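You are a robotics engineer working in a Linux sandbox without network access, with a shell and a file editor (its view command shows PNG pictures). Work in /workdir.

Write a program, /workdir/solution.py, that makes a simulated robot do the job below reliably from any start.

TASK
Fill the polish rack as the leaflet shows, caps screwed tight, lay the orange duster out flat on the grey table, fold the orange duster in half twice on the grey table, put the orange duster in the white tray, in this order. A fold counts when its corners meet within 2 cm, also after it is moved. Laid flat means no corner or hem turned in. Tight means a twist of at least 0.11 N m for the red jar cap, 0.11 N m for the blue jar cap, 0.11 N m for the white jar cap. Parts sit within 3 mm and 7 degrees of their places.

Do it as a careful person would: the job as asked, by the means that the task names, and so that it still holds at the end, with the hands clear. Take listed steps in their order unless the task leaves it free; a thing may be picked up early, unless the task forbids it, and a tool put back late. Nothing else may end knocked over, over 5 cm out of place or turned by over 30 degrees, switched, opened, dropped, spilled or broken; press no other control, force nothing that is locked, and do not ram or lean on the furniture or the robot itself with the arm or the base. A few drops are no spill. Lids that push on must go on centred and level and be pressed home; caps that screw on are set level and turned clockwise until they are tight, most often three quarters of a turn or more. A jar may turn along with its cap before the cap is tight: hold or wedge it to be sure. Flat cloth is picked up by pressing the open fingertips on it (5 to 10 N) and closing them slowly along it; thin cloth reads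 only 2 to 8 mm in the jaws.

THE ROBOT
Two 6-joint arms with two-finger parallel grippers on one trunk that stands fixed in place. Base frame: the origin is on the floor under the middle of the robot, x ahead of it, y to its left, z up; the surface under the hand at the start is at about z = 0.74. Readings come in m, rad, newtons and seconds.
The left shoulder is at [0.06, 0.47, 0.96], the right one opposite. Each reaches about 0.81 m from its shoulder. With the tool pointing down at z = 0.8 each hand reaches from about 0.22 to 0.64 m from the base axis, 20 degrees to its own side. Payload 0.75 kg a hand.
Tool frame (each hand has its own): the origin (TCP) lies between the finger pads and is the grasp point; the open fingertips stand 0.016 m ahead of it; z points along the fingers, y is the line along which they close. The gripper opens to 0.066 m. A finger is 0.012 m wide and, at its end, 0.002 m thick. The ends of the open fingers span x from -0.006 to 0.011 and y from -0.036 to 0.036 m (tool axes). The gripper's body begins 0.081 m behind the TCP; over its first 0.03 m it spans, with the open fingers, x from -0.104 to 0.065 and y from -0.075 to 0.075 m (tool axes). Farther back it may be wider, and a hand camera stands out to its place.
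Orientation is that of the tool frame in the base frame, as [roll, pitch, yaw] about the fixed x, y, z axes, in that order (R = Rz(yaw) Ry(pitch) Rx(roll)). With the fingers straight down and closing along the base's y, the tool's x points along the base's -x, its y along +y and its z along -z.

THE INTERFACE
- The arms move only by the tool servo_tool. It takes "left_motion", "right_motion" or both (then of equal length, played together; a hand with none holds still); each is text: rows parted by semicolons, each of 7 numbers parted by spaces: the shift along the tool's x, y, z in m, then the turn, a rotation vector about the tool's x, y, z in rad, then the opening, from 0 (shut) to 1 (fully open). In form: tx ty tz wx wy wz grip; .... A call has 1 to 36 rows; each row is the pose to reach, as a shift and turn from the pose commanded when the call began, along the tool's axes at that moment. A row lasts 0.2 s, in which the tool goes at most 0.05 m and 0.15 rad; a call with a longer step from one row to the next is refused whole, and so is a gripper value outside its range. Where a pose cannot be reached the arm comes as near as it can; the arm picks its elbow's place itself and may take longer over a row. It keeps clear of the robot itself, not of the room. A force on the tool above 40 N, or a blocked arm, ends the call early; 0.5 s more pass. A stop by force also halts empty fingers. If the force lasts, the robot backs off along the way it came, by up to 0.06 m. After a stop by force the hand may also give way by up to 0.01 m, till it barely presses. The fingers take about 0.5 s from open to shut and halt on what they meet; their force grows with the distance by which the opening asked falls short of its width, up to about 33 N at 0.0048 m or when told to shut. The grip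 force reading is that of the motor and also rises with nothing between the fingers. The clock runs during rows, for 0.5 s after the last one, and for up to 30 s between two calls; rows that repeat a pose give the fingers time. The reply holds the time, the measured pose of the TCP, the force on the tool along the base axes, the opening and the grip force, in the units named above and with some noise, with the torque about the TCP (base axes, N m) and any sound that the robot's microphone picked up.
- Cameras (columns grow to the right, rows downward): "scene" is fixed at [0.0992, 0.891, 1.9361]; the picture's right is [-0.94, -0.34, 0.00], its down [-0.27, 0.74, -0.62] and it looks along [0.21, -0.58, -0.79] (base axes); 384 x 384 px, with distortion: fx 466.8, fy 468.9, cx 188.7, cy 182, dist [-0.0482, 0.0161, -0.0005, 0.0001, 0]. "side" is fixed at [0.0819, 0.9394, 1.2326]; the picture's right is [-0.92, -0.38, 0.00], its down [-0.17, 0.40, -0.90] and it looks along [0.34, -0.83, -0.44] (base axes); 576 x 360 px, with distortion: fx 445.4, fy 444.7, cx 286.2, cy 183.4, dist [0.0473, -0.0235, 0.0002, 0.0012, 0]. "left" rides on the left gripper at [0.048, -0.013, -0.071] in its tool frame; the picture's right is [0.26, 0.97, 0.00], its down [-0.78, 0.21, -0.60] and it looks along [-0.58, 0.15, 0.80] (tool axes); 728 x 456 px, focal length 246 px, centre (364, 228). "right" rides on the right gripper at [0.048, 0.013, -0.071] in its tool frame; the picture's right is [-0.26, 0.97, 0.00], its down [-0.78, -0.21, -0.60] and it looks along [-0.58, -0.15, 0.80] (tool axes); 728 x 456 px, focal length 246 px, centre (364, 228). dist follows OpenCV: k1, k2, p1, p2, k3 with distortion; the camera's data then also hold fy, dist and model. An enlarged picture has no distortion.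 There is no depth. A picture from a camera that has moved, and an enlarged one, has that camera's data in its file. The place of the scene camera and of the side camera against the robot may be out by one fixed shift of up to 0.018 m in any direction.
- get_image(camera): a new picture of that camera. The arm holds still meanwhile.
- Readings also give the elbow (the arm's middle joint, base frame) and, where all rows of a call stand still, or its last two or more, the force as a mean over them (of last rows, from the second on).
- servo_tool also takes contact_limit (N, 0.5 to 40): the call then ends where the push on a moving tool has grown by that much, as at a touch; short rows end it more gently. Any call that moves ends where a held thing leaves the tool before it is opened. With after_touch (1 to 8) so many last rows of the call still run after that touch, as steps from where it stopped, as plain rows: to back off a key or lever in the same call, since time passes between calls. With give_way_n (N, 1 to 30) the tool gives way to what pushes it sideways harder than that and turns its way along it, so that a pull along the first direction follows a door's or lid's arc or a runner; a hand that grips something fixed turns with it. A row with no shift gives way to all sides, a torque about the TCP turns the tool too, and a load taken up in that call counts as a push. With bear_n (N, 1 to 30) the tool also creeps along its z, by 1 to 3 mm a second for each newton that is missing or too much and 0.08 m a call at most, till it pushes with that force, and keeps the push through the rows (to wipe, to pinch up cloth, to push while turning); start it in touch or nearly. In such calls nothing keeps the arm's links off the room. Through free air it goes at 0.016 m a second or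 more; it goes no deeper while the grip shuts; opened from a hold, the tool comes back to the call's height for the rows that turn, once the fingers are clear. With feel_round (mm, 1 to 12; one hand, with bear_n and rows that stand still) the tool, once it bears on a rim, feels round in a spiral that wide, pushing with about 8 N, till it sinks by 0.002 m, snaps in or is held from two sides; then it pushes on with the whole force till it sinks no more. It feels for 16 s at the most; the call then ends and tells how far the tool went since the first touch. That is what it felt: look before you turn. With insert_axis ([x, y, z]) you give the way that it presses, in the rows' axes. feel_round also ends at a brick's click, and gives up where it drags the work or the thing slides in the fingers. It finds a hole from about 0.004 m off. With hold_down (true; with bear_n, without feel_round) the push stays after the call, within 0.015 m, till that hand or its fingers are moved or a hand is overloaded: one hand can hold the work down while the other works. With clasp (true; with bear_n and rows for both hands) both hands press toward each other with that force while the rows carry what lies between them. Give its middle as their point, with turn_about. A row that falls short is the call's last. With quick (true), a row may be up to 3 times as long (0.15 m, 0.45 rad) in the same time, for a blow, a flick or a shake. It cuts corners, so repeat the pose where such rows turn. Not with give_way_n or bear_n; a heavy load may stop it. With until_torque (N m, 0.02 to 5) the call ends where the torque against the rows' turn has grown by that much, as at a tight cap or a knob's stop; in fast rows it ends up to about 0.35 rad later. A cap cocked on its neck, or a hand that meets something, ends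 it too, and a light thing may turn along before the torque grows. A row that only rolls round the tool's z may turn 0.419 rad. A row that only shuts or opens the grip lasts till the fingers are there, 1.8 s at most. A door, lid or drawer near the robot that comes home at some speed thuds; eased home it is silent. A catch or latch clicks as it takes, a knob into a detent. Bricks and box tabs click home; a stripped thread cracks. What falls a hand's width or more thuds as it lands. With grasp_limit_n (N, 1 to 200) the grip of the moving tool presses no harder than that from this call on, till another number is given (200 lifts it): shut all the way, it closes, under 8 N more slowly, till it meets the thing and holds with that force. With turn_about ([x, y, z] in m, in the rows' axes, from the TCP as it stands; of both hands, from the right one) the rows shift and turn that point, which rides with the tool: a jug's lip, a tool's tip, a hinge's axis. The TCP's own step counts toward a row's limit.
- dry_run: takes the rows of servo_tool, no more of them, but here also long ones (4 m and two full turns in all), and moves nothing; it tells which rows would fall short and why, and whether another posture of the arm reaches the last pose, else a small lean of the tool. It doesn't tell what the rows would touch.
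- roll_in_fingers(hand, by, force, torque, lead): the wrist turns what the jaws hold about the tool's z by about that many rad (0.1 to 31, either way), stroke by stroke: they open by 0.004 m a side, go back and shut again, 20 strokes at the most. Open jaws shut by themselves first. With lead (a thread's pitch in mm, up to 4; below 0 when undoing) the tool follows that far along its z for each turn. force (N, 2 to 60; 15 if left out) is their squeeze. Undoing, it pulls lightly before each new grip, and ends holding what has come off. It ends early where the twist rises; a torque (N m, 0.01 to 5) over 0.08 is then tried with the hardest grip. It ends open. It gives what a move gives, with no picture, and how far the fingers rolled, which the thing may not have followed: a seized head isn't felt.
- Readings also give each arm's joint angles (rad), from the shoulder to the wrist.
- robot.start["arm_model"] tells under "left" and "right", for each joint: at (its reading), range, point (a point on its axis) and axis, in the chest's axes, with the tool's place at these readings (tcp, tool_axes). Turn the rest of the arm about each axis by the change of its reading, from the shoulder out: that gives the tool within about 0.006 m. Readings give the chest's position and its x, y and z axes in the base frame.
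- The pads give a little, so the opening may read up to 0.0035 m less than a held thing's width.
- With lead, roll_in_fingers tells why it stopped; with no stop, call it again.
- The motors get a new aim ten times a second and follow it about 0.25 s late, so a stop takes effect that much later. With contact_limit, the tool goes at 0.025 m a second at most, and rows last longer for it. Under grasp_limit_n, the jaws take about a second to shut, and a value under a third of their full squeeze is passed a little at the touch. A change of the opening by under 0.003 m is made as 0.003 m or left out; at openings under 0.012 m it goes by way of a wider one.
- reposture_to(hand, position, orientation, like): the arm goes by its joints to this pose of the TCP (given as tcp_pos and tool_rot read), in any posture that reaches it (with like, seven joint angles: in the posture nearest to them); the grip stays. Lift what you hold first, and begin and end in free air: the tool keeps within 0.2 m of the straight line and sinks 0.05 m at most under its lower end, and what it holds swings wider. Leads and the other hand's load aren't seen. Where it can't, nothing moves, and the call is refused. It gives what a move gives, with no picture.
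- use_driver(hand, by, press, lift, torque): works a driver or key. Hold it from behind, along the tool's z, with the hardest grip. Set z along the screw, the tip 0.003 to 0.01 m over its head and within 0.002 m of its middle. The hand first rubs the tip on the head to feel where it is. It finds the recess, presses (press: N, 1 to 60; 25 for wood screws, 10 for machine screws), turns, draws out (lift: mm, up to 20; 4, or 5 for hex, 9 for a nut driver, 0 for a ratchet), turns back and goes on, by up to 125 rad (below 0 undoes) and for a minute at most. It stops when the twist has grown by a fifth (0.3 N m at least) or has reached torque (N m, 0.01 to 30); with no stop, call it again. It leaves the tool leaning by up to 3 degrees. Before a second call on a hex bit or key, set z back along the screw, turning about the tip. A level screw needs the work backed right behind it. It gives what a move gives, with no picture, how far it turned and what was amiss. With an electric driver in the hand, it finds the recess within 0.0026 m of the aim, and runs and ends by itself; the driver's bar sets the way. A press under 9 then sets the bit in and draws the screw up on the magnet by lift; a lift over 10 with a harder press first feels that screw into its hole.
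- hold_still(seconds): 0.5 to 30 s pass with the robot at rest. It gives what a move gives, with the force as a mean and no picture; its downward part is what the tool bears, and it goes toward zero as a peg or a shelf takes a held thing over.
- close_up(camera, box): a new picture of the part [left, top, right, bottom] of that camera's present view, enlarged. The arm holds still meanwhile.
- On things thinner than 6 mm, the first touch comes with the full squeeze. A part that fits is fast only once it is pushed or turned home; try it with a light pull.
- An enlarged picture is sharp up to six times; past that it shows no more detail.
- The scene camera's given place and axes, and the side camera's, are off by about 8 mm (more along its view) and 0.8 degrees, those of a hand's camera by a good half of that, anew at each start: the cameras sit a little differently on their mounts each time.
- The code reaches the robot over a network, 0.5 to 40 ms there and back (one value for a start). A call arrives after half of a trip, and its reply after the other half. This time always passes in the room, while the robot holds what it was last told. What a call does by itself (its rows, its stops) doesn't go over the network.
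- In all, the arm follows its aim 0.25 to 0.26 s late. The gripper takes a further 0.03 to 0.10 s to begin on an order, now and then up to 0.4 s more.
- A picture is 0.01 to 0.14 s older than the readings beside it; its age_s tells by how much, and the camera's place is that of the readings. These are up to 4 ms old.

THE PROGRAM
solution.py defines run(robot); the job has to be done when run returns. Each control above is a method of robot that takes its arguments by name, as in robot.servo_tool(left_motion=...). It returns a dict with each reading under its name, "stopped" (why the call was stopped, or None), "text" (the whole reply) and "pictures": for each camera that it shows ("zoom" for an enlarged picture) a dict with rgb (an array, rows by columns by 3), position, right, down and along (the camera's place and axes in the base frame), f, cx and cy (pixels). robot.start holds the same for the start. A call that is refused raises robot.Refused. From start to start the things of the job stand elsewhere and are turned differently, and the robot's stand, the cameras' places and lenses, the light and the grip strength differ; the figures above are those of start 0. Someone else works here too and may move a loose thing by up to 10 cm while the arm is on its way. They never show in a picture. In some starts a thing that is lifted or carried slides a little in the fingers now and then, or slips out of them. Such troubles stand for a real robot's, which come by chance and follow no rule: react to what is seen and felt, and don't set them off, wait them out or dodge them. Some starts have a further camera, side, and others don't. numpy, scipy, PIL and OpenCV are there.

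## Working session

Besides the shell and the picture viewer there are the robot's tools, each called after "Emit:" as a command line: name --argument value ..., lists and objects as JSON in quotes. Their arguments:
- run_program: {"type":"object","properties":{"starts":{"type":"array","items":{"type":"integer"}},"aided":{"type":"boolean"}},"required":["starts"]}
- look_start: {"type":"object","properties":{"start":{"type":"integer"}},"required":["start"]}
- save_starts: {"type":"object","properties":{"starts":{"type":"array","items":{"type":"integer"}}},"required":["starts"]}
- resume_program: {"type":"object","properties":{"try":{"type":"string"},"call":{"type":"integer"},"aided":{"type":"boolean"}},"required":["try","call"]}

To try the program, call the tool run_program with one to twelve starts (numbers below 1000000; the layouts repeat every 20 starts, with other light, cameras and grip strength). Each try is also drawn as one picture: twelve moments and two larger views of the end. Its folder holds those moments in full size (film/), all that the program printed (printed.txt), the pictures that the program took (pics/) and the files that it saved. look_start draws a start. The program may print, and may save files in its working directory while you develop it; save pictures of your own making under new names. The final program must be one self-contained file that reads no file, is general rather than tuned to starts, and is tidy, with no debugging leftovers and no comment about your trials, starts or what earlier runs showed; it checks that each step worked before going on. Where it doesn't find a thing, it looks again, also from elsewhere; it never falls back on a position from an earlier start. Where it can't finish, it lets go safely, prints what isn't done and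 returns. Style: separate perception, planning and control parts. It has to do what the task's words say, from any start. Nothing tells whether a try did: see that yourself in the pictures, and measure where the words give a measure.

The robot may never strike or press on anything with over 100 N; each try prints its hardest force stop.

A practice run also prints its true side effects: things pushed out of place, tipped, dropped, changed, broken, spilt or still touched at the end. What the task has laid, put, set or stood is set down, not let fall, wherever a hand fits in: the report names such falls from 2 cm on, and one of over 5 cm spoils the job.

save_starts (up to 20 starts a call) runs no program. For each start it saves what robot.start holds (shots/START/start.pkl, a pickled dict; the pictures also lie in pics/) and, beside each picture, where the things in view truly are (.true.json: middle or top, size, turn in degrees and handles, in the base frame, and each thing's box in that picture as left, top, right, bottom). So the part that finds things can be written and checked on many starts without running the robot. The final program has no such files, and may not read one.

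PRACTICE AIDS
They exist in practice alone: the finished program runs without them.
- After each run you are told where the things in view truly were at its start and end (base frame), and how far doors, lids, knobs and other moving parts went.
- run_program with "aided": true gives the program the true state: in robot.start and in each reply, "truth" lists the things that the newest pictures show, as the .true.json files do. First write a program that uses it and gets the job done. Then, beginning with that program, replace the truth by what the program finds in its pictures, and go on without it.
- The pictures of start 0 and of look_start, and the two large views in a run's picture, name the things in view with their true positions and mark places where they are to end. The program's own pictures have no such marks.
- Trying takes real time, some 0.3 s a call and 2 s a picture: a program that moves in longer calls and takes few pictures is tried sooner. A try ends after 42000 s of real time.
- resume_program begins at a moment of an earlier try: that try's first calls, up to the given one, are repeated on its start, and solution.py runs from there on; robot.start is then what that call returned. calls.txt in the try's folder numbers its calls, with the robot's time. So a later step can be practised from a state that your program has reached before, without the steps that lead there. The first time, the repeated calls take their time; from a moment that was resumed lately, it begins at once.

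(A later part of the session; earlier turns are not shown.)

```bash
cd /workdir && cat src/l_cloth_job.py src/m_run.py
```

```text
RIDGE_E, ALONG, INNER, WIDTH2, TILT2, SHORT, ASIDE, END_Z, END_LEAN, TOW_H, SKEW, DEPTH2, WIDTH1, DEPTH1 = 0.002, 0.05, 0.044, 0.054, 0.12, 0.048, 0.002, 0.022, 0.6, 0.055, 0.35, 0.005, 0.044, 0.005
NIP = 0.03
MAT_SIZE = (0.27, 0.29, MAT - TABLE)
# The hands' way when they lay the duster down, as distance to go and height: its lower hem is dragged out first.
DRAW = [(0.275, 0.235), (0.235, 0.215), (0.19, 0.19), (0.15, 0.15), (0.11, 0.11), (0.075, 0.075), (0.04, 0.04), (0.0, 0.016)]
# The same for the duster that hangs from its middle line, with the hands' lean.
DRAW_DOUBLED = [(0.2, 0.146, 0.21), (0.16, 0.124, 0.32), (0.11, 0.096, 0.42), (0.07, 0.071, 0.56), (0.035, 0.043, 0.7), (0.0, 0.016, 0.7)]


class DusterWork:
    """Lays the duster out flat between the mat and the dish, folds it twice and puts it in the tray."""

    def __init__(self, bench):
        self.bench, self.body = bench, bench.body
        self.left, self.right = self.arms = bench.body.arms
        self.mat = self.edge = self.front = self.homes = self.trail = None

    def boxes(self):
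        placed = [(self.bench.rack, RACK_SIZE), (self.bench.rack @ pose(position=POCKET_X * X), (0.046, 0.245, 0.068)),
                  (self.mat, MAT_SIZE), (self.bench.dish, DISH.size), (self.bench.tray, TRAY.size)]
        return [box for box in placed if box[0] is not None]

    def zone(self):
        return along_outline(rectangle(self.front[0] + SIDE / 2, self.front[1], 0.32, 0.3, TABLE), 0.05)[0]

    def free_corner(self):
        """Where the table's near edge meets the line of the mat's right edge."""
        for side, aside in itertools.product((None, X, -Y), (0.23, 0.3)):
            start = at_height(self.bench.rack[:3, 3], TABLE) - [0.13, aside - 0.04, 0]
            view = self.bench.view_of(self.left, start + rectangle(-0.06, 0.02, 0.24, 0.2, 0), side)
            runs = [bare_run(view, start, direction) for direction in (-X, Y)]
            if None not in runs and 0.05 < runs[0] < 0.3 and runs[1] < aside - 0.04:
                return start + [-runs[0], runs[1], 0]
        raise Setback("the free part of the table was not found")

    def slide(self, pattern, frame, goal):
        """Takes the dish or the tray by its right wall and slides it to a goal; returns where it then stands."""
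        for _ in range(3):
            ahead = heading(wrap(bearing(frame[:3, 0]), 2 * np.pi / pattern.turns))
            turn = wrap(bearing(goal[:3, 0]) - bearing(ahead), 2 * np.pi / pattern.turns)
            if norm((goal - frame)[:2, 3]) < 0.018 and abs(turn) < 0.09:
                break
            motion = pose(rot(turn * Z), at_height(goal[:3, 3] - rot(turn * Z) @ frame[:3, 3], 0))
            inward = np.cross(Z, ahead)
            inner = at_height(frame[:3, 3] - (pattern.size[1] / 2 - 0.018) * inward - 0.06 * ahead, TABLE + 0.011)
            options = pinch_stances(self.right, inner, inward, 0, 0.032, [], turn)
            hold = min(options, key=lambda option: option[0] + 9 * (not usable(self.right, motion @ option[1], [])))[1]
            self.hover({self.right: hold}, 0.06, 0.032)
            self.body.move({self.right: hold}, speed=0.06, rest=1)
            self.body.set_grip([self.right], 0, grasp_limit_n=25)
            self.body.move({self.right: shifted(hold, 0.004 * Z)}, speed=0.03, pressing=True)
            self.body.move({self.right: shifted(motion @ hold, 0.004 * Z)}, speed=0.06, turn_rate=0.25, pressing=True)
            self.body.move({self.right: motion @ hold}, speed=0.03, rest=1, pressing=True)
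            self.body.set_grip([self.right], 0.024)
            self.withdraw({self.right: UPRIGHT})
            frame = self.bench.locate(pattern, goal[:3, 3])
        return frame

    def make_room(self):
        """Finds the place for the duster, and slides the dish aside if that is too narrow."""
        self.edge, mat_side = self.free_corner()[:2]
        self.mat = pose(position=[self.edge + 0.21, mat_side + MAT_SIZE[1] / 2, TABLE])
        self.bench.dish = self.bench.locate(DISH, self.bench.dish[:3, 3])
        self.bench.tray = self.bench.locate(TRAY, [self.edge + 0.39, mat_side - 0.52, TABLE])
        self.homes = self.bench.dish, self.bench.tray
        left_side = min(mat_side, 0.23)
        x, y = self.bench.dish[:2, 3]
        if apply(self.bench.dish, DISH.box())[:, 1].max() > left_side - 0.375:
            aside = pose(position=[min(x, self.edge + 0.135), left_side - 0.4 - DISH.size[1] / 2, TABLE])
            self.bench.dish = self.slide(DISH, self.bench.dish, aside)
        y = left_side - 0.2
        farthest = min(arm.shoulder[0] + np.sqrt(0.67 ** 2 - (abs(y - arm.shoulder[1]) - SIDE / 2) ** 2) for arm in self.arms)
        self.front = np.array([max(self.edge + 0.03, min(0.33, farthest - SIDE)), y, TABLE])

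    def put_back(self):
        """Slides the tray and the dish to where they stood."""
        dish, tray = self.homes
        self.bench.tray = self.slide(TRAY, self.bench.locate(TRAY, self.bench.tray[:3, 3]), tray)
        self.bench.dish = self.slide(DISH, self.bench.locate(DISH, self.bench.dish[:3, 3]), dish)
        if max(norm((frame - home)[:2, 3]) for frame, home in zip((self.bench.dish, self.bench.tray), self.homes)) > 0.04:
            raise Setback("the dish or the tray is not back in its place")

    def survey(self, points=None, z=TABLE + THICKNESS):
        """The duster's outline, from views of both hands, until all of it has been seen."""
        points, views = self.zone() if points is None else points, []
        for arm in [self.right, self.left] * 3:
            if norm((np.mean(points, axis=0) - arm.shoulder)[:2]) < 0.78:
                views.append(self.bench.view_of(arm, points))
            spread = Spread(views, z) if views else None
            if spread is None or spread.area < 0.1 * SIDE ** 2:
                points = along_outline(rectangle(self.front[0] + 0.2, 0.25 * arm.sense, 0.4, 0.5, TABLE), 0.06)[0]
            elif len(views) > 1 and not len(spread.unseen):
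                return spread
            else:
                points = np.vstack([spread.unseen[::3], spread.outline[::100 if len(spread.unseen) else 20]])
        if spread.area < 0.1 * SIDE ** 2:
            raise Setback("the duster was not found")
        return spread

    def glide(self, ways, **options):
        """Takes the fingertips through waypoints, each a point with a yaw and the lean that is wished there."""
        paths = {arm: [] for arm in ways}
        for waypoints in zip(*ways.values()):
            options_now = {arm: stances(arm, *waypoint, self.boxes(), 60 if len(ways) > 1 else 1)
                           for arm, waypoint in zip(ways, waypoints)}
            for arm, frame in cheapest(options_now)[0].items():
                paths[arm].append(frame)
        for _ in range(3):
            stopped = self.body.follow(paths, **options)
            if not stopped:
                return
            if "left the tool" not in stopped:
                break
            self.check_hold(ways)
            passed = np.argmin([norm(frame[:3, 3] - arm.tool[:3, 3]) for frame in paths[arm]])
            paths = {arm: frames[passed:] for arm, frames in paths.items()}
        raise Setback("a move with the duster was cut short")

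    def withdraw(self, aways):
        """Takes the hands up and a little to the side."""
        self.glide({arm: [(tip_of(arm.tool) + step, yaw_of(arm.tool), lean_of(arm.tool))
                          for step in (0.015 * away + 0.02 * Z, 0.025 * away + 0.08 * Z)] for arm, away in aways.items()}, speed=0.12)

    def hover(self, goals, height=0.06, opening=FULL_OPENING):
        others = {arm: parking(arm) for arm in self.arms if arm not in goals}
        self.body.move({arm: shifted(frame, height * Z) for arm, frame in goals.items()} | others, grip=opening / FULL_OPENING)

    def pinch(self, goals, width, depth, thickest, roll=0.0):
        """Presses the open fingertips down and closes them slowly along the cloth."""
        goals = {arm: shifted(frame, (TABLE - apply(frame, [[0, y, FINGERTIP] for y in (-width / 2, width / 2)])[:, 2].min()) * Z)
                 for arm, frame in goals.items()}
        self.body.move({arm: shifted(frame, 0.03 * Z) for arm, frame in goals.items()}, speed=0.1, grip=width / FULL_OPENING)
        self.body.move({arm: shifted(frame, 0.012 * Z) for arm, frame in goals.items()}, speed=0.08, rest=1)
        for arm, frame in goals.items():
            self.body.line_up(arm, FINGERTIP * Z, tip_of(frame), -Z, 0.0015)
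        self.body.move({arm: shifted(frame, -depth * Z) for arm, frame in goals.items()}, speed=0.05, rest=1, pressing=True)
        gaps = [*np.arange(width - 0.008, 0.012, -0.008), 0, 0]
        closing = [[0, 0, 0, 0, 0, roll * min(1, (width - gap) / (width - 0.018)), gap / FULL_OPENING] for gap in gaps]
        if self.body.servo({arm: closing for arm in goals}, grasp_limit_n=FULL_FORCE)["stopped"]:
            self.body.set_grip(list(goals), 0)
        self.check_hold(goals, thickest)

    def check_hold(self, arms, thickest=0.03):
        for arm in arms:
            if not 0.0012 < arm.opening < thickest:
                raise Setback(f"the {arm.side} hand has no good hold of the duster")

    def let_go(self):
        """Lowers what the hands hold onto the table, opens them and lifts them clear."""
        holding = [arm for arm in self.arms if arm.grip == 0 and arm.opening > 0.0012 and tip_of(arm.tool)[2] > TABLE + 0.05]
        with contextlib.suppress(Setback):
            if holding:
                self.glide({arm: [(within_reach(arm, at_height(tip_of(arm.tool), TABLE + 0.045)), yaw_of(arm.tool), lean_of(arm.tool))]
                            for arm in holding}, speed=0.1)
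        self.body.set_grip(self.arms, 0.045)
        for arm in self.arms:
            with contextlib.suppress(Setback):
                if tip_of(arm.tool)[2] < TABLE + 0.08:
                    self.withdraw({arm: -0.5 * arm.sense * Y})

    def draw_out(self, arm):
        """Lifts the duster by the hand that holds it, and lays it down in a line that runs away from the robot."""
        yaw = yaw_of(arm.tool)

        def over(x, z):
            return within_reach(arm, self.front + [x + 0.01, arm.sense * (0.08 - 0.55 * x), z]), yaw, UPRIGHT

        self.glide({arm: [(at_height(tip_of(arm.tool), TABLE + height), yaw, UPRIGHT) for height in (0.2, 0.38)]})
        self.check_hold([arm])
        self.glide({arm: [over(0.03, 0.38)]}, rest=2)
        self.glide({arm: [over(*step) for step in ((0.05, 0.3), (0.1, 0.22), (0.15, 0.14), (0.21, 0.07), (0.26, 0.035))]}, speed=0.15)
        self.body.set_grip([arm], 0.035)
        self.withdraw({arm: UPRIGHT})

    def take_from(self, box, attempt):
        """Takes the duster out of the dish or the tray, if it lies there; later attempts reach deeper, nearer its middle."""
        heap = Spread([self.bench.view_of(self.right, apply(box, DISH.box(0.04)))], TABLE + 0.03)
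        if heap.area < 0.05 * SIDE ** 2 or np.abs(apply(inv(box), heap.centre)[:2]).max() > 0.11:
            return False
        outward = heap.outline[np.argmax(norm(heap.outline - heap.centre))] - heap.centre
        local = np.clip(apply(inv(box), heap.centre + 0.4 * 0.6 ** attempt * outward), -0.062, 0.062)
        tip = at_height(apply(box, local), TABLE + max(0.005, 0.011 - 0.003 * attempt))
        goals = cheapest({self.right: pinch_stances(self.right, tip, np.cross(outward, Z), 0.8, 0, self.boxes()[:2])})[0]
        self.hover(goals, 0.09, 0.05)
        self.body.move(goals, speed=0.06, pressing=True)
        self.body.set_grip([self.right], 0, 4, grasp_limit_n=FULL_FORCE)
        self.check_hold(goals)
        self.draw_out(self.right)
        return True

    def shake_open(self, spread):
        """Pinches only the top layer with one hand, so that any folds fall open, and draws the duster out from there."""
        indices, likeness = spread.tips()
        tips = spread.at(indices[np.argsort(-likeness)])
        places = [spread.centre + share * (tip - spread.centre) for share in (0.4, 0.7) for tip in tips] + [spread.centre]
        pile = THICKNESS * SIDE ** 2 / spread.area
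        for place in filter(spread.covers, places):
            arm = min(self.arms, key=lambda arm: norm(arm.shoulder - place))
            outward = heading(bearing(place - spread.centre))
            try:
                goals = cheapest({arm: pinch_stances(arm, at_height(place - 0.015 * outward, TABLE), -outward, 1.5, NIP, self.boxes())})[0]
            except Setback:
                continue
            self.hover(goals)
            self.pinch(goals, NIP, 0.009 - min(pile, 0.016), 0.04)
            return self.draw_out(arm)
        raise Setback("the duster lies out of reach")

    def lay_by_hem(self, goals, length, offset):
        """Lifts the duster by a hem in both hands, lets it hang out, and draws it onto the table toward the robot."""
        self.hover(goals)
        self.pinch(goals, PINCH_WIDTH, 0.005, 0.014)
        tips, yaws = {arm: tip_of(arm.tool) for arm in goals}, {arm: yaw_of(arm.tool) for arm in goals}
        span, middle = tips[self.left] - tips[self.right], sum(tips.values()) / 2
        turn, height = wrap(np.pi / 2 - bearing(span)), 0.29 if abs(offset) < 0.01 else 0.33
        twists = {arm: wrap(np.pi / 2 - yaws[arm] - turn, np.pi) + 0.2 * arm.sense for arm in goals}

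        def waypoint(arm, centre, share=1.0, landing=0.0):
            gap = norm(span) + min(1, 3 * share) * max(0, length - norm(span))
            toward = arm.sense * heading(bearing(span) + share * turn)
            lean = (0.35 * share + 4 * max(0, 0.21 - gap)) * toward
            return (centre - gap / 2 * toward, yaws[arm] + share * turn + (share + landing) / 2 * twists[arm],
                    lean + landing * (0.65 * heading(0.2 * arm.sense) - 0.35 * toward))

        end = self.front + [0.014, offset, 0]
        run = min(within_reach(arm, waypoint(arm, end + [0.3, 0, height])[0])[0] for arm in goals) - end[0]
        top = end + [run, 0, height]
        lift = [(middle + (top - middle) * [share ** 2, share ** 2, np.sin(share * np.pi / 2)], share) for share in np.arange(1, 8) / 7]
        self.glide({arm: [waypoint(arm, *step) for step in lift] for arm in goals}, speed=0.15, rest=3)
        self.check_hold(goals)
        draw = [(end + [x * run / 0.3, 0, z], 1, min(1, 1.15 - 4 * x)) for x, z in DRAW]
        self.glide({arm: [waypoint(arm, *step) for step in draw] for arm in goals}, speed=0.12)
        self.open_on_table({arm: -heading(0.2 * arm.sense) for arm in goals})

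    def open_on_table(self, aways):
        """Opens the hands that have laid a hem down, and draws them back over it."""
        self.body.move({arm: shifted(arm.tool, 0.004 * Z) for arm in aways}, speed=0.02, grip=0.035 / FULL_OPENING, rest=2)
        self.withdraw(aways)

    def lies_ready(self, spread):
        """Whether the duster lies flat on the bare table, and near enough to its place for both hands."""
        return (spread.is_rectangle(SIDE, SIDE, 0.011) and abs(bearing(spread.axis(X))) < 0.4
                and clearance(spread.outline, self.boxes()) > 0.004 and spread.outline[:, 0].min() > self.edge
                and norm((spread.centre - self.front - SIDE / 2 * X)[:2]) < 0.055)

    def spread_out(self, folded):
        """Takes the duster from where it is and lays it out again and again, until it is flat."""
        boxes, takes, stalls, area = [self.bench.dish], 0, 0, 0.0
        for _ in range(40):
            try:
                if boxes and self.take_from(boxes[0], takes):
                    takes = 0
                boxes = []
                spread = self.survey()
                if self.lies_ready(spread):
                    return spread
                stalls, area = (stalls + 1) * (abs(spread.area - area) < 0.04 * SIDE ** 2), spread.area
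                boxes = [box for box in (self.bench.dish, self.bench.tray) if np.abs(apply(inv(box), spread.centre)[:2]).max() < 0.1]
                if boxes:
                    continue
                stuck = folded or stalls >= (2 if area < 0.95 * SIDE ** 2 else 4)
                plan = None if stuck else plan_hem_pinch(self.arms, spread, self.boxes())
                if plan:
                    self.lay_by_hem(*plan)
                else:
                    self.shake_open(spread)
                    folded, stalls = False, 0
            except Setback as setback:
                print(f"Trying again, as {setback}.")
                takes += bool(boxes)
                self.let_go()
        raise Setback("the duster would not lie flat")

    def fold_once(self, spread):
        """Pinches up the middle line with both hands, so that the halves hang side by side, and lays them down."""
        far_left, far_right, near_left, near_right = corners = spread.corners()
        leftward = unit(far_left + near_left - far_right - near_right)
        away = np.cross(leftward, Z)
        closing = rot(-SKEW * Z) @ away
        middle, turn = at_height(corners.mean(axis=0) + RIDGE_E * away, TABLE), -bearing(away)
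        goals = cheapest({arm: pinch_stances(arm, middle - 0.105 * arm.sense * leftward + WIDTH1 / 2 * closing, closing, 0,
                                             WIDTH1, self.boxes(), turn) for arm in self.arms})[0]
        self.hover(goals)
        self.pinch(goals, WIDTH1, DEPTH1, 0.012, -SKEW)
        tips, yaws = {arm: tip_of(arm.tool) for arm in goals}, {arm: yaw_of(arm.tool) for arm in goals}
        span, end = norm(tips[self.left] - tips[self.right]), np.array([max(0.315, self.edge + 0.025), self.front[1] + 0.028, TABLE])

        def waypoint(arm, x, z, lean):
            return within_reach(arm, end + [x, -arm.sense * span / 2, z]), yaws[arm] + turn, lean * X + 0.3 * arm.sense * Y

        self.glide({arm: [(at_height(tips[arm], TABLE + z), yaws[arm], lean_of(arm.tool)) for z in (0.06, 0.15)] for arm in goals}, speed=0.1)
        self.check_hold(goals)
        self.glide({arm: [waypoint(arm, 0.2, 0.16, 0.21)] for arm in goals}, speed=0.12, rest=2)
        self.glide({arm: [waypoint(arm, *step) for step in DRAW_DOUBLED] for arm in goals}, speed=0.1)
        self.open_on_table({arm: -X for arm in goals})
        strip = self.survey(along_outline(rectangle(end[0] + SIDE / 4, end[1], 0.18, 0.3, TABLE), 0.05)[0], TABLE + 2 * THICKNESS)
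        if not strip.is_rectangle(0.131, SIDE, 0.016):
            raise Setback("the first fold is not true")
        return strip

    def far_left_corner(self, expected):
        """The far left corner of the folded duster and the way its far hem runs, as the left hand sees them."""
        around = expected + rectangle(-0.06, -0.02, 0.2, 0.14, 0)
        for side in (Y, None):
            self.body.move({self.left: vantage(self.left, around, side)}, grip=1, rest=1)
            end = Spread([self.body.look(self.left)], TABLE + 0.007).left_end(expected)
            if end is not None:
                self.body.move({self.left: parking(self.left)})
                return end
        raise Setback("the left end of the duster is not where it was")

    def fold_twice(self, strip):
        """Pinches the right end, draws the duster toward that arm's side, and takes this end over to the other one."""
        arm, (far_left, far_right, near_left, near_right) = self.right, strip.corners()
        way = unit(far_left + near_left - far_right - near_right)
        hem = strip.edge(far_right + ALONG * np.cross(Z, way), way)
        goals = cheapest({arm: pinch_stances(arm, at_height(hem + INNER * way, TABLE), way, 0, WIDTH2, self.boxes(), 0,
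                                             (TILT2, 0.3, 0.2))})[0]
        self.hover(goals)
        self.pinch(goals, WIDTH2, DEPTH2, 0.013)
        tip, yaw, lean = tip_of(arm.tool), yaw_of(arm.tool), lean_of(arm.tool)
        room = strip.centre[1] - apply(self.bench.dish, DISH.box())[:, 1].max()
        back = np.clip(room - 0.065, 0, 0.16) * way
        self.glide({arm: [(tip + step, yaw, lean) for step in (0.04 * Z, 0.065 * Z - 0.4 * back, 0.08 * Z - back + 0.03 * way)]}, speed=0.1, rest=1)
        self.check_hold(goals)
        corner, onward = self.far_left_corner(far_left - back)
        start, end = tip - back, at_height(corner + (ALONG + ASIDE) * np.cross(Z, onward) - SHORT * onward, TABLE + END_Z)
        turn = wrap(bearing(onward) - bearing(way))

        def waypoint(share):
            rise = 0.1 * (np.sin(np.pi * share) if share < 0.5 else 2 * np.sqrt(share * (1 - share)))
            return start + share * (end - start) + rise * Z, yaw + share * turn, (1 - share) * lean - share * END_LEAN * onward

        self.glide({arm: [waypoint(share) for share in (0.3, 0.45, 0.6, 0.7, 0.8, 0.9, 0.96)]}, speed=0.11)
        self.check_hold(goals)
        self.glide({arm: [waypoint(1)]}, speed=0.06)
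        self.open_on_table({arm: onward})
        self.trail = np.cross(onward, Z)
        return self.survey_stack(corner - SIDE / 4 * (onward + self.trail))

    def shove(self, stack, turn, place):
        """Presses the open fingertips lightly on the folded duster, turns it and slides it to a place."""
        arm, start, end = self.right, at_height(stack.centre, TABLE + 0.011), at_height(place, TABLE + 0.011)
        way = [(start + share ** 2 * (end - start), arm.bearing_to(end) - turn * max(0, 1 - 1.8 * share), UPRIGHT) for share in np.linspace(0, 1, 8)]
        goals = cheapest({arm: stances(arm, *way[0], self.boxes(), 1)})[0]
        self.hover(goals, 0.05, 0.05)
        self.body.move({arm: shifted(goals[arm], 0.013 * Z)}, speed=0.08, rest=1)
        self.body.move(goals, speed=0.03, rest=1, pressing=True)
        self.glide({arm: way[1:]}, speed=0.08, pressing=True)
        self.withdraw({arm: UPRIGHT})

    def tow(self, stack):
        """Lifts the duster by the crease of its first fold and draws it over the tray's left wall, so that it never hangs."""
        arm, tray = self.right, self.bench.tray
        crease = stack.edge(stack.centre - SIDE / 4 * self.trail, self.trail)
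        goals = cheapest({arm: pinch_stances(arm, at_height(crease + 0.039 * self.trail, TABLE + 0.02), self.trail, 0, 0.05,
                                             self.boxes(), 0, (0.7, 0.6, 0.5))})[0]
        self.hover(goals)
        self.pinch(goals, 0.05, 0.002, 0.02)
        tip, yaw = at_height(tip_of(arm.tool), TABLE), yaw_of(arm.tool)
        ahead = heading(wrap(bearing(tray[:3, 0]), np.pi / 2))
        back = np.cross(Z, ahead)
        lane, turn = at_height(tray[:3, 3] - 0.015 * ahead, TABLE), wrap(bearing(back) - bearing(self.trail))
        steps = [(0.107, TOW_H), (0.05, TOW_H), (0.0, TOW_H - 0.008), (-0.045, 0.038), (-0.065, 0.03)]
        way = [(lane + y * back + z * Z, yaw + turn, 0.7 * back) for y, z in steps if y < (tip - lane) @ back]
        self.glide({arm: [(tip + 0.04 * Z, yaw, 0.7 * self.trail), *way]}, speed=0.08)
        self.check_hold(goals)
        self.open_on_table({arm: -back})
        self.trail = back

    def survey_stack(self, place, z=TABLE):
        stack = self.survey(along_outline(rectangle(*place[:2], 0.2, 0.2, z), 0.04)[0], z + 3 * THICKNESS)
        self.trail = stack.axis(self.trail)
        if not stack.is_rectangle(0.13, 0.13, 0.022):
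            raise Setback("the folded duster is not square")
        return stack

    def put_away(self, stack):
        dish_far = apply(self.bench.dish, DISH.box())[:, 0].max()
        near = pose(rot(-0.1 * Z), [dish_far + 0.132, self.bench.dish[1, 3], TABLE])
        self.bench.tray = self.slide(TRAY, self.bench.locate(TRAY, self.bench.tray[:3, 3]), near)
        place = self.bench.tray[:3, 3] + [-0.04, 0.265, 0]
        place[0] = min(place[0], self.right.shoulder[0] + np.sqrt(0.645 ** 2 - (place[1] - self.right.shoulder[1]) ** 2))
        for _ in range(4):
            turn, off = wrap(np.pi / 2 - 0.1 - bearing(self.trail)), norm((stack.centre - place)[:2])
            if abs(turn) < 0.2 and off < 0.02:
                break
            self.shove(stack, turn, place)
            trail, self.trail = self.trail, rot(turn * Z) @ self.trail
            stack = self.survey_stack(place)
            if off > 0.1 and norm((stack.centre - place)[:2]) > 0.8 * off:
                self.trail = stack.axis(trail)
        self.tow(stack)
        self.bench.tray = self.bench.locate(TRAY, self.bench.tray[:3, 3])
        stack = self.survey_stack(self.bench.tray[:3, 3], TABLE + 0.004)
        if np.abs(apply(inv(self.bench.tray), stack.outline)[:, :2]).max() > TRAY.size[0] / 2 - 0.003:
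            raise Setback("the duster is not within the tray's walls")

    def fold_and_put_away(self):
        """Does the three steps in their order, and begins anew with laying out whenever one of them goes wrong."""
        for attempt in range(10):
            spread = self.spread_out(attempt > 0)
            try:
                return self.put_away(self.fold_twice(self.fold_once(spread)))
            except Setback as setback:
                print(f"Laying the duster out again, as {setback}.")
                self.let_go()
        raise Setback("the duster would not stay folded")

    def finish(self):
        self.make_room()
        try:
            self.fold_and_put_away()
        finally:
            self.let_go()
            self.put_back()



def run(robot):
    bench = Bench(Body(robot))
    rack_work, duster_done = None, False
    try:
        bench.prepare_left()
        bench.prepare_right()
        rack_work = RackWork(bench)
        rack_work.fill()
        DusterWork(bench).finish()
        duster_done = True
    except Setback as setback:
        print(f"Stopping, as {setback}.")
    with contextlib.suppress(Setback):
        bench.body.move({arm: parking(arm) for arm in bench.body.arms}, grip=1)
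    seated = [part.name for part in rack_work.seated] if rack_work else []
    undone = [f"the {part.name} is not in the rack" for part in leaflet_parts() if part.name not in seated]
    undone += [] if duster_done else ["the duster is not folded and put away"]
    print("Not done: " + "; ".join(undone) + "." if undone else "The rack is filled and the folded duster is in the tray.")
```

```bash
cd /workdir && cat src/g_cloth.py src/j_job.py src/f_table.py
```

```text
# ======================================================================================
# Perception: the duster
# ======================================================================================

SIDE = 0.27
THICKNESS = 0.004
STEP = 0.002


def orangeness(colours, white):
    """Above zero for the duster's colour, below it for everything else."""
    red, green, blue = np.moveaxis(colours / white + 0.01, -1, 0)
    return np.minimum(np.log(red / green) - 0.31, np.log(green / blue) - 0.12)


def evenly_spaced(outline):
    """A closed outline, smoothed, running anticlockwise in steps of STEP."""
    if np.cross(outline, np.roll(outline, -1, axis=0))[:, 2].sum() < 0:
        outline = outline[::-1]
    outline = np.mean([np.roll(outline, shift, axis=0) for shift in range(-2, 3)], axis=0)
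    way = np.r_[0, np.cumsum(norm(np.diff(outline, axis=0)))]
    return np.column_stack([np.interp(np.arange(0, way[-1] + STEP / 2, STEP), way, values) for values in outline.T])


class Spread:
    """The duster's outline, as far as all the views agree on it."""

    def __init__(self, views, z=TABLE + THICKNESS):
        self.chart = chart = Chart((0.15, -0.7), (0.85, 0.6), z, 0.0015)
        seen = np.array([view.sees(chart.points, 0.02) for view in views])
        orange = np.array([orangeness(view.colours(chart.points), view.white()) > 0 for view in views]) & seen
        mask = (orange.any(axis=0) & (orange == seen).all(axis=0)).astype(np.uint8)
        mask = cv2.morphologyEx(cv2.morphologyEx(mask, cv2.MORPH_CLOSE, np.ones((3, 3))), cv2.MORPH_OPEN, np.ones((3, 3)))
        contours, _ = cv2.findContours(mask, cv2.RETR_EXTERNAL, cv2.CHAIN_APPROX_NONE)
        contour = max(contours, key=cv2.contourArea, default=np.zeros((1, 1, 2), np.int32))
        self.area = cv2.contourArea(contour) * chart.cell ** 2
        self.outline = evenly_spaced(chart.place(contour[:, 0]))
        self.mask = cv2.drawContours(np.zeros_like(mask), [contour], -1, 1, cv2.FILLED)
        self.centre = chart.points[self.mask > 0].mean(axis=0)
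        blind = cv2.dilate((~seen.any(axis=0)).astype(np.uint8), np.ones((7, 7)))
        self.unseen = self.outline[pixels(blind, chart.cells(self.outline) + 0.5) > 0]

    def at(self, index):
        return self.outline[np.asarray(index) % len(self.outline)]

    def covers(self, point):
        """Whether a point lies well inside the outline."""
        return pixels(self.mask, self.chart.cells([point]) + 0.5)[0] > 0 and norm((self.outline - point)[:, :2]).min() > 0.016

    def angles(self, reach):
        """The outline's inner angle at each of its points, measured over `reach` steps to either side."""
        ahead, behind = (np.roll(self.outline, shift, axis=0) - self.outline for shift in (-reach, reach))
        return (bearing(behind.T) - bearing(ahead.T)) % (2 * np.pi)

    def tips(self):
        """The outline's sharp points: their indices, and how much each looks like a corner of the duster."""
        near, middle, far = (self.angles(reach) for reach in (8, 14, 20))
        sharpness = near + middle
        sharpest = np.min([np.roll(sharpness, shift) for shift in range(-10, 11)], axis=0)
        found = np.flatnonzero((sharpness == sharpest) & (middle < 2.3))
        misfit = ((near - 1.75) / 0.5) ** 2 + ((middle - 1.65) / 0.45) ** 2 + ((far - 1.6) / 0.5) ** 2
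        return found, np.exp(-misfit[found] / 2)

    def inward(self, index):
        return unit(np.cross(Z, self.at(index + 5) - self.at(index - 5)))

    def axis(self, direction):
        """The way along a side of a squarish outline that is nearest to a direction."""
        angle = np.radians(cv2.minAreaRect(self.outline[:, :2].astype(np.float32))[2])
        return heading(bearing(direction) + wrap(angle - bearing(direction), np.pi / 2))

    def corners(self):
        """The far left, far right, near left and near right corners of a squarish outline."""
        ahead = self.axis(X)
        return self.outline[[np.argmax(self.outline @ (a * ahead + b * np.cross(Z, ahead))) for a in (1, -1) for b in (1, -1)]]

    def edge(self, point, inward):
        """Where the outline crosses the line through a point near it."""
        offsets = (self.outline - point) * [1, 1, 0]
        near = (norm(np.cross(offsets, inward)) < 0.006) & (norm(offsets) < 0.04)
        if not near.any():
            raise Setback("the duster's edge is not where it should be")
        return self.outline[near].mean(axis=0)

    def is_rectangle(self, depth, width, tolerance):
        far_left, far_right, near_left, near_right = self.corners()
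        spans = [far_left - near_left, far_right - near_right, far_left - far_right, near_left - near_right,
                 far_left - near_right, far_right - near_left]
        wanted = np.repeat([depth, width, np.hypot(depth, width)], 2)
        return not len(self.unseen) and np.all(np.abs(norm(spans) - wanted) < tolerance) and self.area > 0.94 * depth * width

    def left_end(self, expected):
        """The far left corner of the duster folded once, and the way its far hem runs into it; None if it does not show."""
        index = np.argmax(self.outline @ (X + Y) - 9 * (norm((self.outline - expected)[:, :2]) > 0.06))
        far_hem, left_hem = self.at(index - np.arange(8, 40)), self.at(index + np.arange(8, 50))
        onward, nearward = unit(far_hem[:8].mean(axis=0) - far_hem[-8:].mean(axis=0)), unit(left_hem[-8:].mean(axis=0) - left_hem[:8].mean(axis=0))
        if (norm((self.at(index) - expected)[:2]) > 0.06 or abs(onward @ nearward) > 0.25
                or norm(self.unseen - self.at(index)).min(initial=1) < 0.06):
            return None
        onward = unit(0.4 * onward + 0.6 * np.cross(nearward, Z))
        far = np.cross(onward, Z)
        return np.median(left_hem[:20] @ onward) * onward + np.median(far_hem[:15] @ far) * far + self.outline[0, 2] * Z, onward

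    def handle(self, index, corner):
        """Where the inner fingertip lands for a pinch at a corner or a hem, the way inward, and its leeway."""
        inward = unit(unit(self.at(index + 12) - self.at(index)) + unit(self.at(index - 12) - self.at(index))) if corner else self.inward(index)
        return at_height(self.at(index) + (0.031 if corner else 0.024) * inward, TABLE), inward, 0.95 if corner else 0.6

    def handle_pairs(self):
        """Pairs of places that may lie on one hem, the likeliest first.

        Each comes with its merit and with how far apart the hands may draw it. The first place is a corner.
        """
        (indices, likeness), found = self.tips(), []
        likeness = 0.1 + 0.9 * likeness
        for a, b in itertools.combinations(range(len(indices)), 2):
            chord, steps = norm(self.at(indices[a]) - self.at(indices[b])), indices[b] - indices[a]
            way = STEP * min(steps, len(self.outline) - steps)
            merit = likeness[a] * likeness[b] * (0.6 + 0.4 * np.exp(-((way - SIDE) / 0.03) ** 2)) * np.interp(chord, [0.1, 0.15, 0.28, 0.3], [0, 1, 1, 0.1])
            if merit > 0:
                found.append((merit, [self.handle(indices[k], True) for k in (a, b)], 0.22 if merit > 0.2 else chord - 0.02))
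        for k, sense in itertools.product(range(len(indices)), (1, -1)):
            for steps in range(20, 132, 2):
                stretch = self.at(indices[k] + sense * np.arange(steps + 1)) - self.at(indices[k])
                if norm(np.cross(stretch, unit(stretch[-1]))).max() > 0.008:
                    break
            if steps * STEP > 0.14:
                handles = [self.handle(indices[k], True), self.handle(indices[k] + sense * (steps - 14), False)]
                found.append((0.5 * likeness[k] * steps * STEP / SIDE, handles, 0))
        return sorted(found, key=lambda pair: -pair[0])


# ======================================================================================
# The job
# ======================================================================================

class Bench:
    """Knows where the rack, the dish and the tray stand, and calibrates the arms on them."""

    def __init__(self, body):
        self.body = body
        self.rack = self.dish = self.tray = None

    def view_of(self, arm, points, side=None):
        """A picture of the points from one hand, with the other one out of the way."""
        goals = {arm: vantage(arm, points, side)}
        for other in set(self.body.arms) - {arm}:
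            if min(norm(other.tool[:3, 3] - place) for place in (goals[arm][:3, 3], np.mean(points, axis=0))) < 0.38:
                goals[other] = parking(other)
        self.body.move(goals, grip=1, rest=1)
        return self.body.look(arm)

    def search_rack(self, arm):
        for y, lean in ((0.35, 0.45), (0.35, 0.2), (0.15, 0.45), (0.55, 0.45), (0.35, 0.7), (-0.05, 0.6)):
            self.body.move({arm: pose(downward(0, lean), [0.36, y, TABLE + 0.28])}, grip=1, rest=2)
            guess = RACK.guesses(self.body.look(arm), [0.5, y, MAT], 0.28)[0]
            rack = RACK.spot(self.body.look(arm, apply(guess, RACK_OUTLINE), 0.04), guess)
            if rack is not None:
                self.rack = rack_pose(*rack[:2, 3], bearing(rack[:3, 0]))
                return
        raise Setback("the rack was not found")

    def locate(self, pattern, place):
        """Finds the dish or the tray near a place, or else farther off, and measures it from over its middle."""
        for shift in ([0, 0, 0], [0, 0.15, 0], [0, -0.15, 0], [-0.12, 0, 0], [0.1, 0, 0]):
            centre = at_height(place, TABLE) + shift
            frame = find_tray(self.view_of(self.body.right, centre + pattern.box(0.05)), pattern, centre, 0.22)
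            if frame is not None:
                frame = find_tray(self.view_of(self.body.right, apply(frame, pattern.box(0.015))), pattern, frame[:3, 3], 0.11)
            if frame is not None:
                return frame
        raise Setback(f"the {pattern.name} was not found")

    def sight(self, arm, pattern, frames, free, sightings):
        """Views a pattern from many postures; tells whether one set of the arm's errors explains nearly all views."""
        misfit, earlier = [], len(sightings)
        for tool in calibration_poses(arm, pattern, frames[pattern], 10 if pattern is RACK else 7):
            if arm.reaches(tool, 0):
                self.body.move({arm: tool}, rest=3)
                view = self.body.look(arm, apply(frames[pattern], pattern.marks), 0.025 if len(sightings) > 2 else 0.06)
                frame = pattern.spot(view, frames[pattern])
                if frame is not None:
                    sightings.append((view, pattern, view.project(apply(frame, pattern.marks))))
                    misfit = calibrate(arm, sightings, frames, free)
        return len(sightings) - earlier >= (7 if pattern is RACK else 4) and np.sort(misfit)[-2] < 1.5

    def prepare_left(self):
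        left, right = self.body.arms
        self.body.move({right: parking(right)})
        for _ in range(3):
            self.search_rack(left)
            frames = {RACK: self.rack}
            if self.sight(left, RACK, frames, RACK, []):
                self.rack = frames[RACK]
                return
        raise Setback("the left arm could not be calibrated")

    def prepare_right(self):
        """The rack ties the right arm to the left one, and the dish gives it its height over the table."""
        left, right = self.body.arms
        for _ in range(3):
            self.body.move({left: parking(left)})
            frames, sightings = {RACK: self.rack}, []
            if self.sight(right, RACK, frames, None, sightings):
                frames[DISH] = self.locate(DISH, right.shoulder + [0.35, 0.17, 0])
                if self.sight(right, DISH, frames, DISH, sightings):
                    self.dish = frames[DISH]
                    self.body.move({right: parking(right)})
                    return
            self.body.move({right: parking(right)})
            self.search_rack(left)
        raise Setback("the right arm could not be calibrated")


# ======================================================================================
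# Perception: the dish, the tray and the free part of the table
# ======================================================================================

def tray_pattern(name, size, radius, insets, turns, likeness):
    bend = [radius * heading(angle) for angle in np.linspace(0, 2 * np.pi, 16, endpoint=False) + np.pi / 16]
    rims = [np.array([point + np.sign(point) * [size[0] / 2 - radius - inset, size[1] / 2 - radius - inset, 0] + size[2] * Z
                      for point in bend]) for inset in insets]
    return Pattern(name, size, Shape([], rims, 0.003), along_outline(rectangle(0, 0, *size), sum(size[:2]) / 3)[0], turns, likeness)


DISH = tray_pattern("dish", (0.21, 0.24, 0.03), 0.016, [0.0021], 2, lambda red, green, blue: np.clip(4 * (blue - red) / (blue + red), 0, 1))
TRAY = tray_pattern("tray", (0.215, 0.215, 0.025), 0.008, [0, 0.004], 4,
                    lambda red, green, blue: np.clip(6 * (np.minimum(red, blue) - 1), -0.5, 1))


def find_tray(view, pattern, place, reach):
    """The pose of the dish or the tray within reach of a place, or None."""
    floor = np.vstack([along_outline(pattern.box(-inset)[:4], 0.01)[0] for inset in (0.02, 0.035, 0.05)]) + 0.004 * Z
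    for guess in pattern.guesses(view, at_height(place, TABLE), reach):
        fit = fit_shape([view], pattern.shape, guess, (0.008, 0.005, 0.003), (0.03, 0.03, 1e-4, 1e-4, 1e-4, 0.2))
        points = apply(fit.frame, floor)
        colours, white = view.colours(points[view.sees(points)]), view.white()
        colours = colours[orangeness(colours, white) < 0] / white + 0.03
        if fit.visible > 0.6 and fit.matched > 0.2 and len(colours) > 30 and np.median(pattern.likeness(*colours.T)) > 0.4:
            return fit.frame
    return None


def bare_run(view, start, direction):
    """How far bare table stretches from a point, as the median over some lines side by side; None if out of sight."""
    steps = np.arange(0, 0.45, 0.002)
    lines = start + steps[:, None] * direction + np.linspace(-0.04, 0.04, 9)[:, None, None] * np.cross(Z, direction)
    seen = view.sees(lines)
    ends = np.argmin(seen & np.all(np.abs(view.tints(lines)) < [0.12, 0.12, 0.45], axis=-1), axis=1)
    sure = seen[np.arange(len(ends)), np.minimum(ends + 3, len(steps) - 1)] & (ends > 0)
    return np.median(steps[ends[sure]]) if sure.sum() > 3 else None
```

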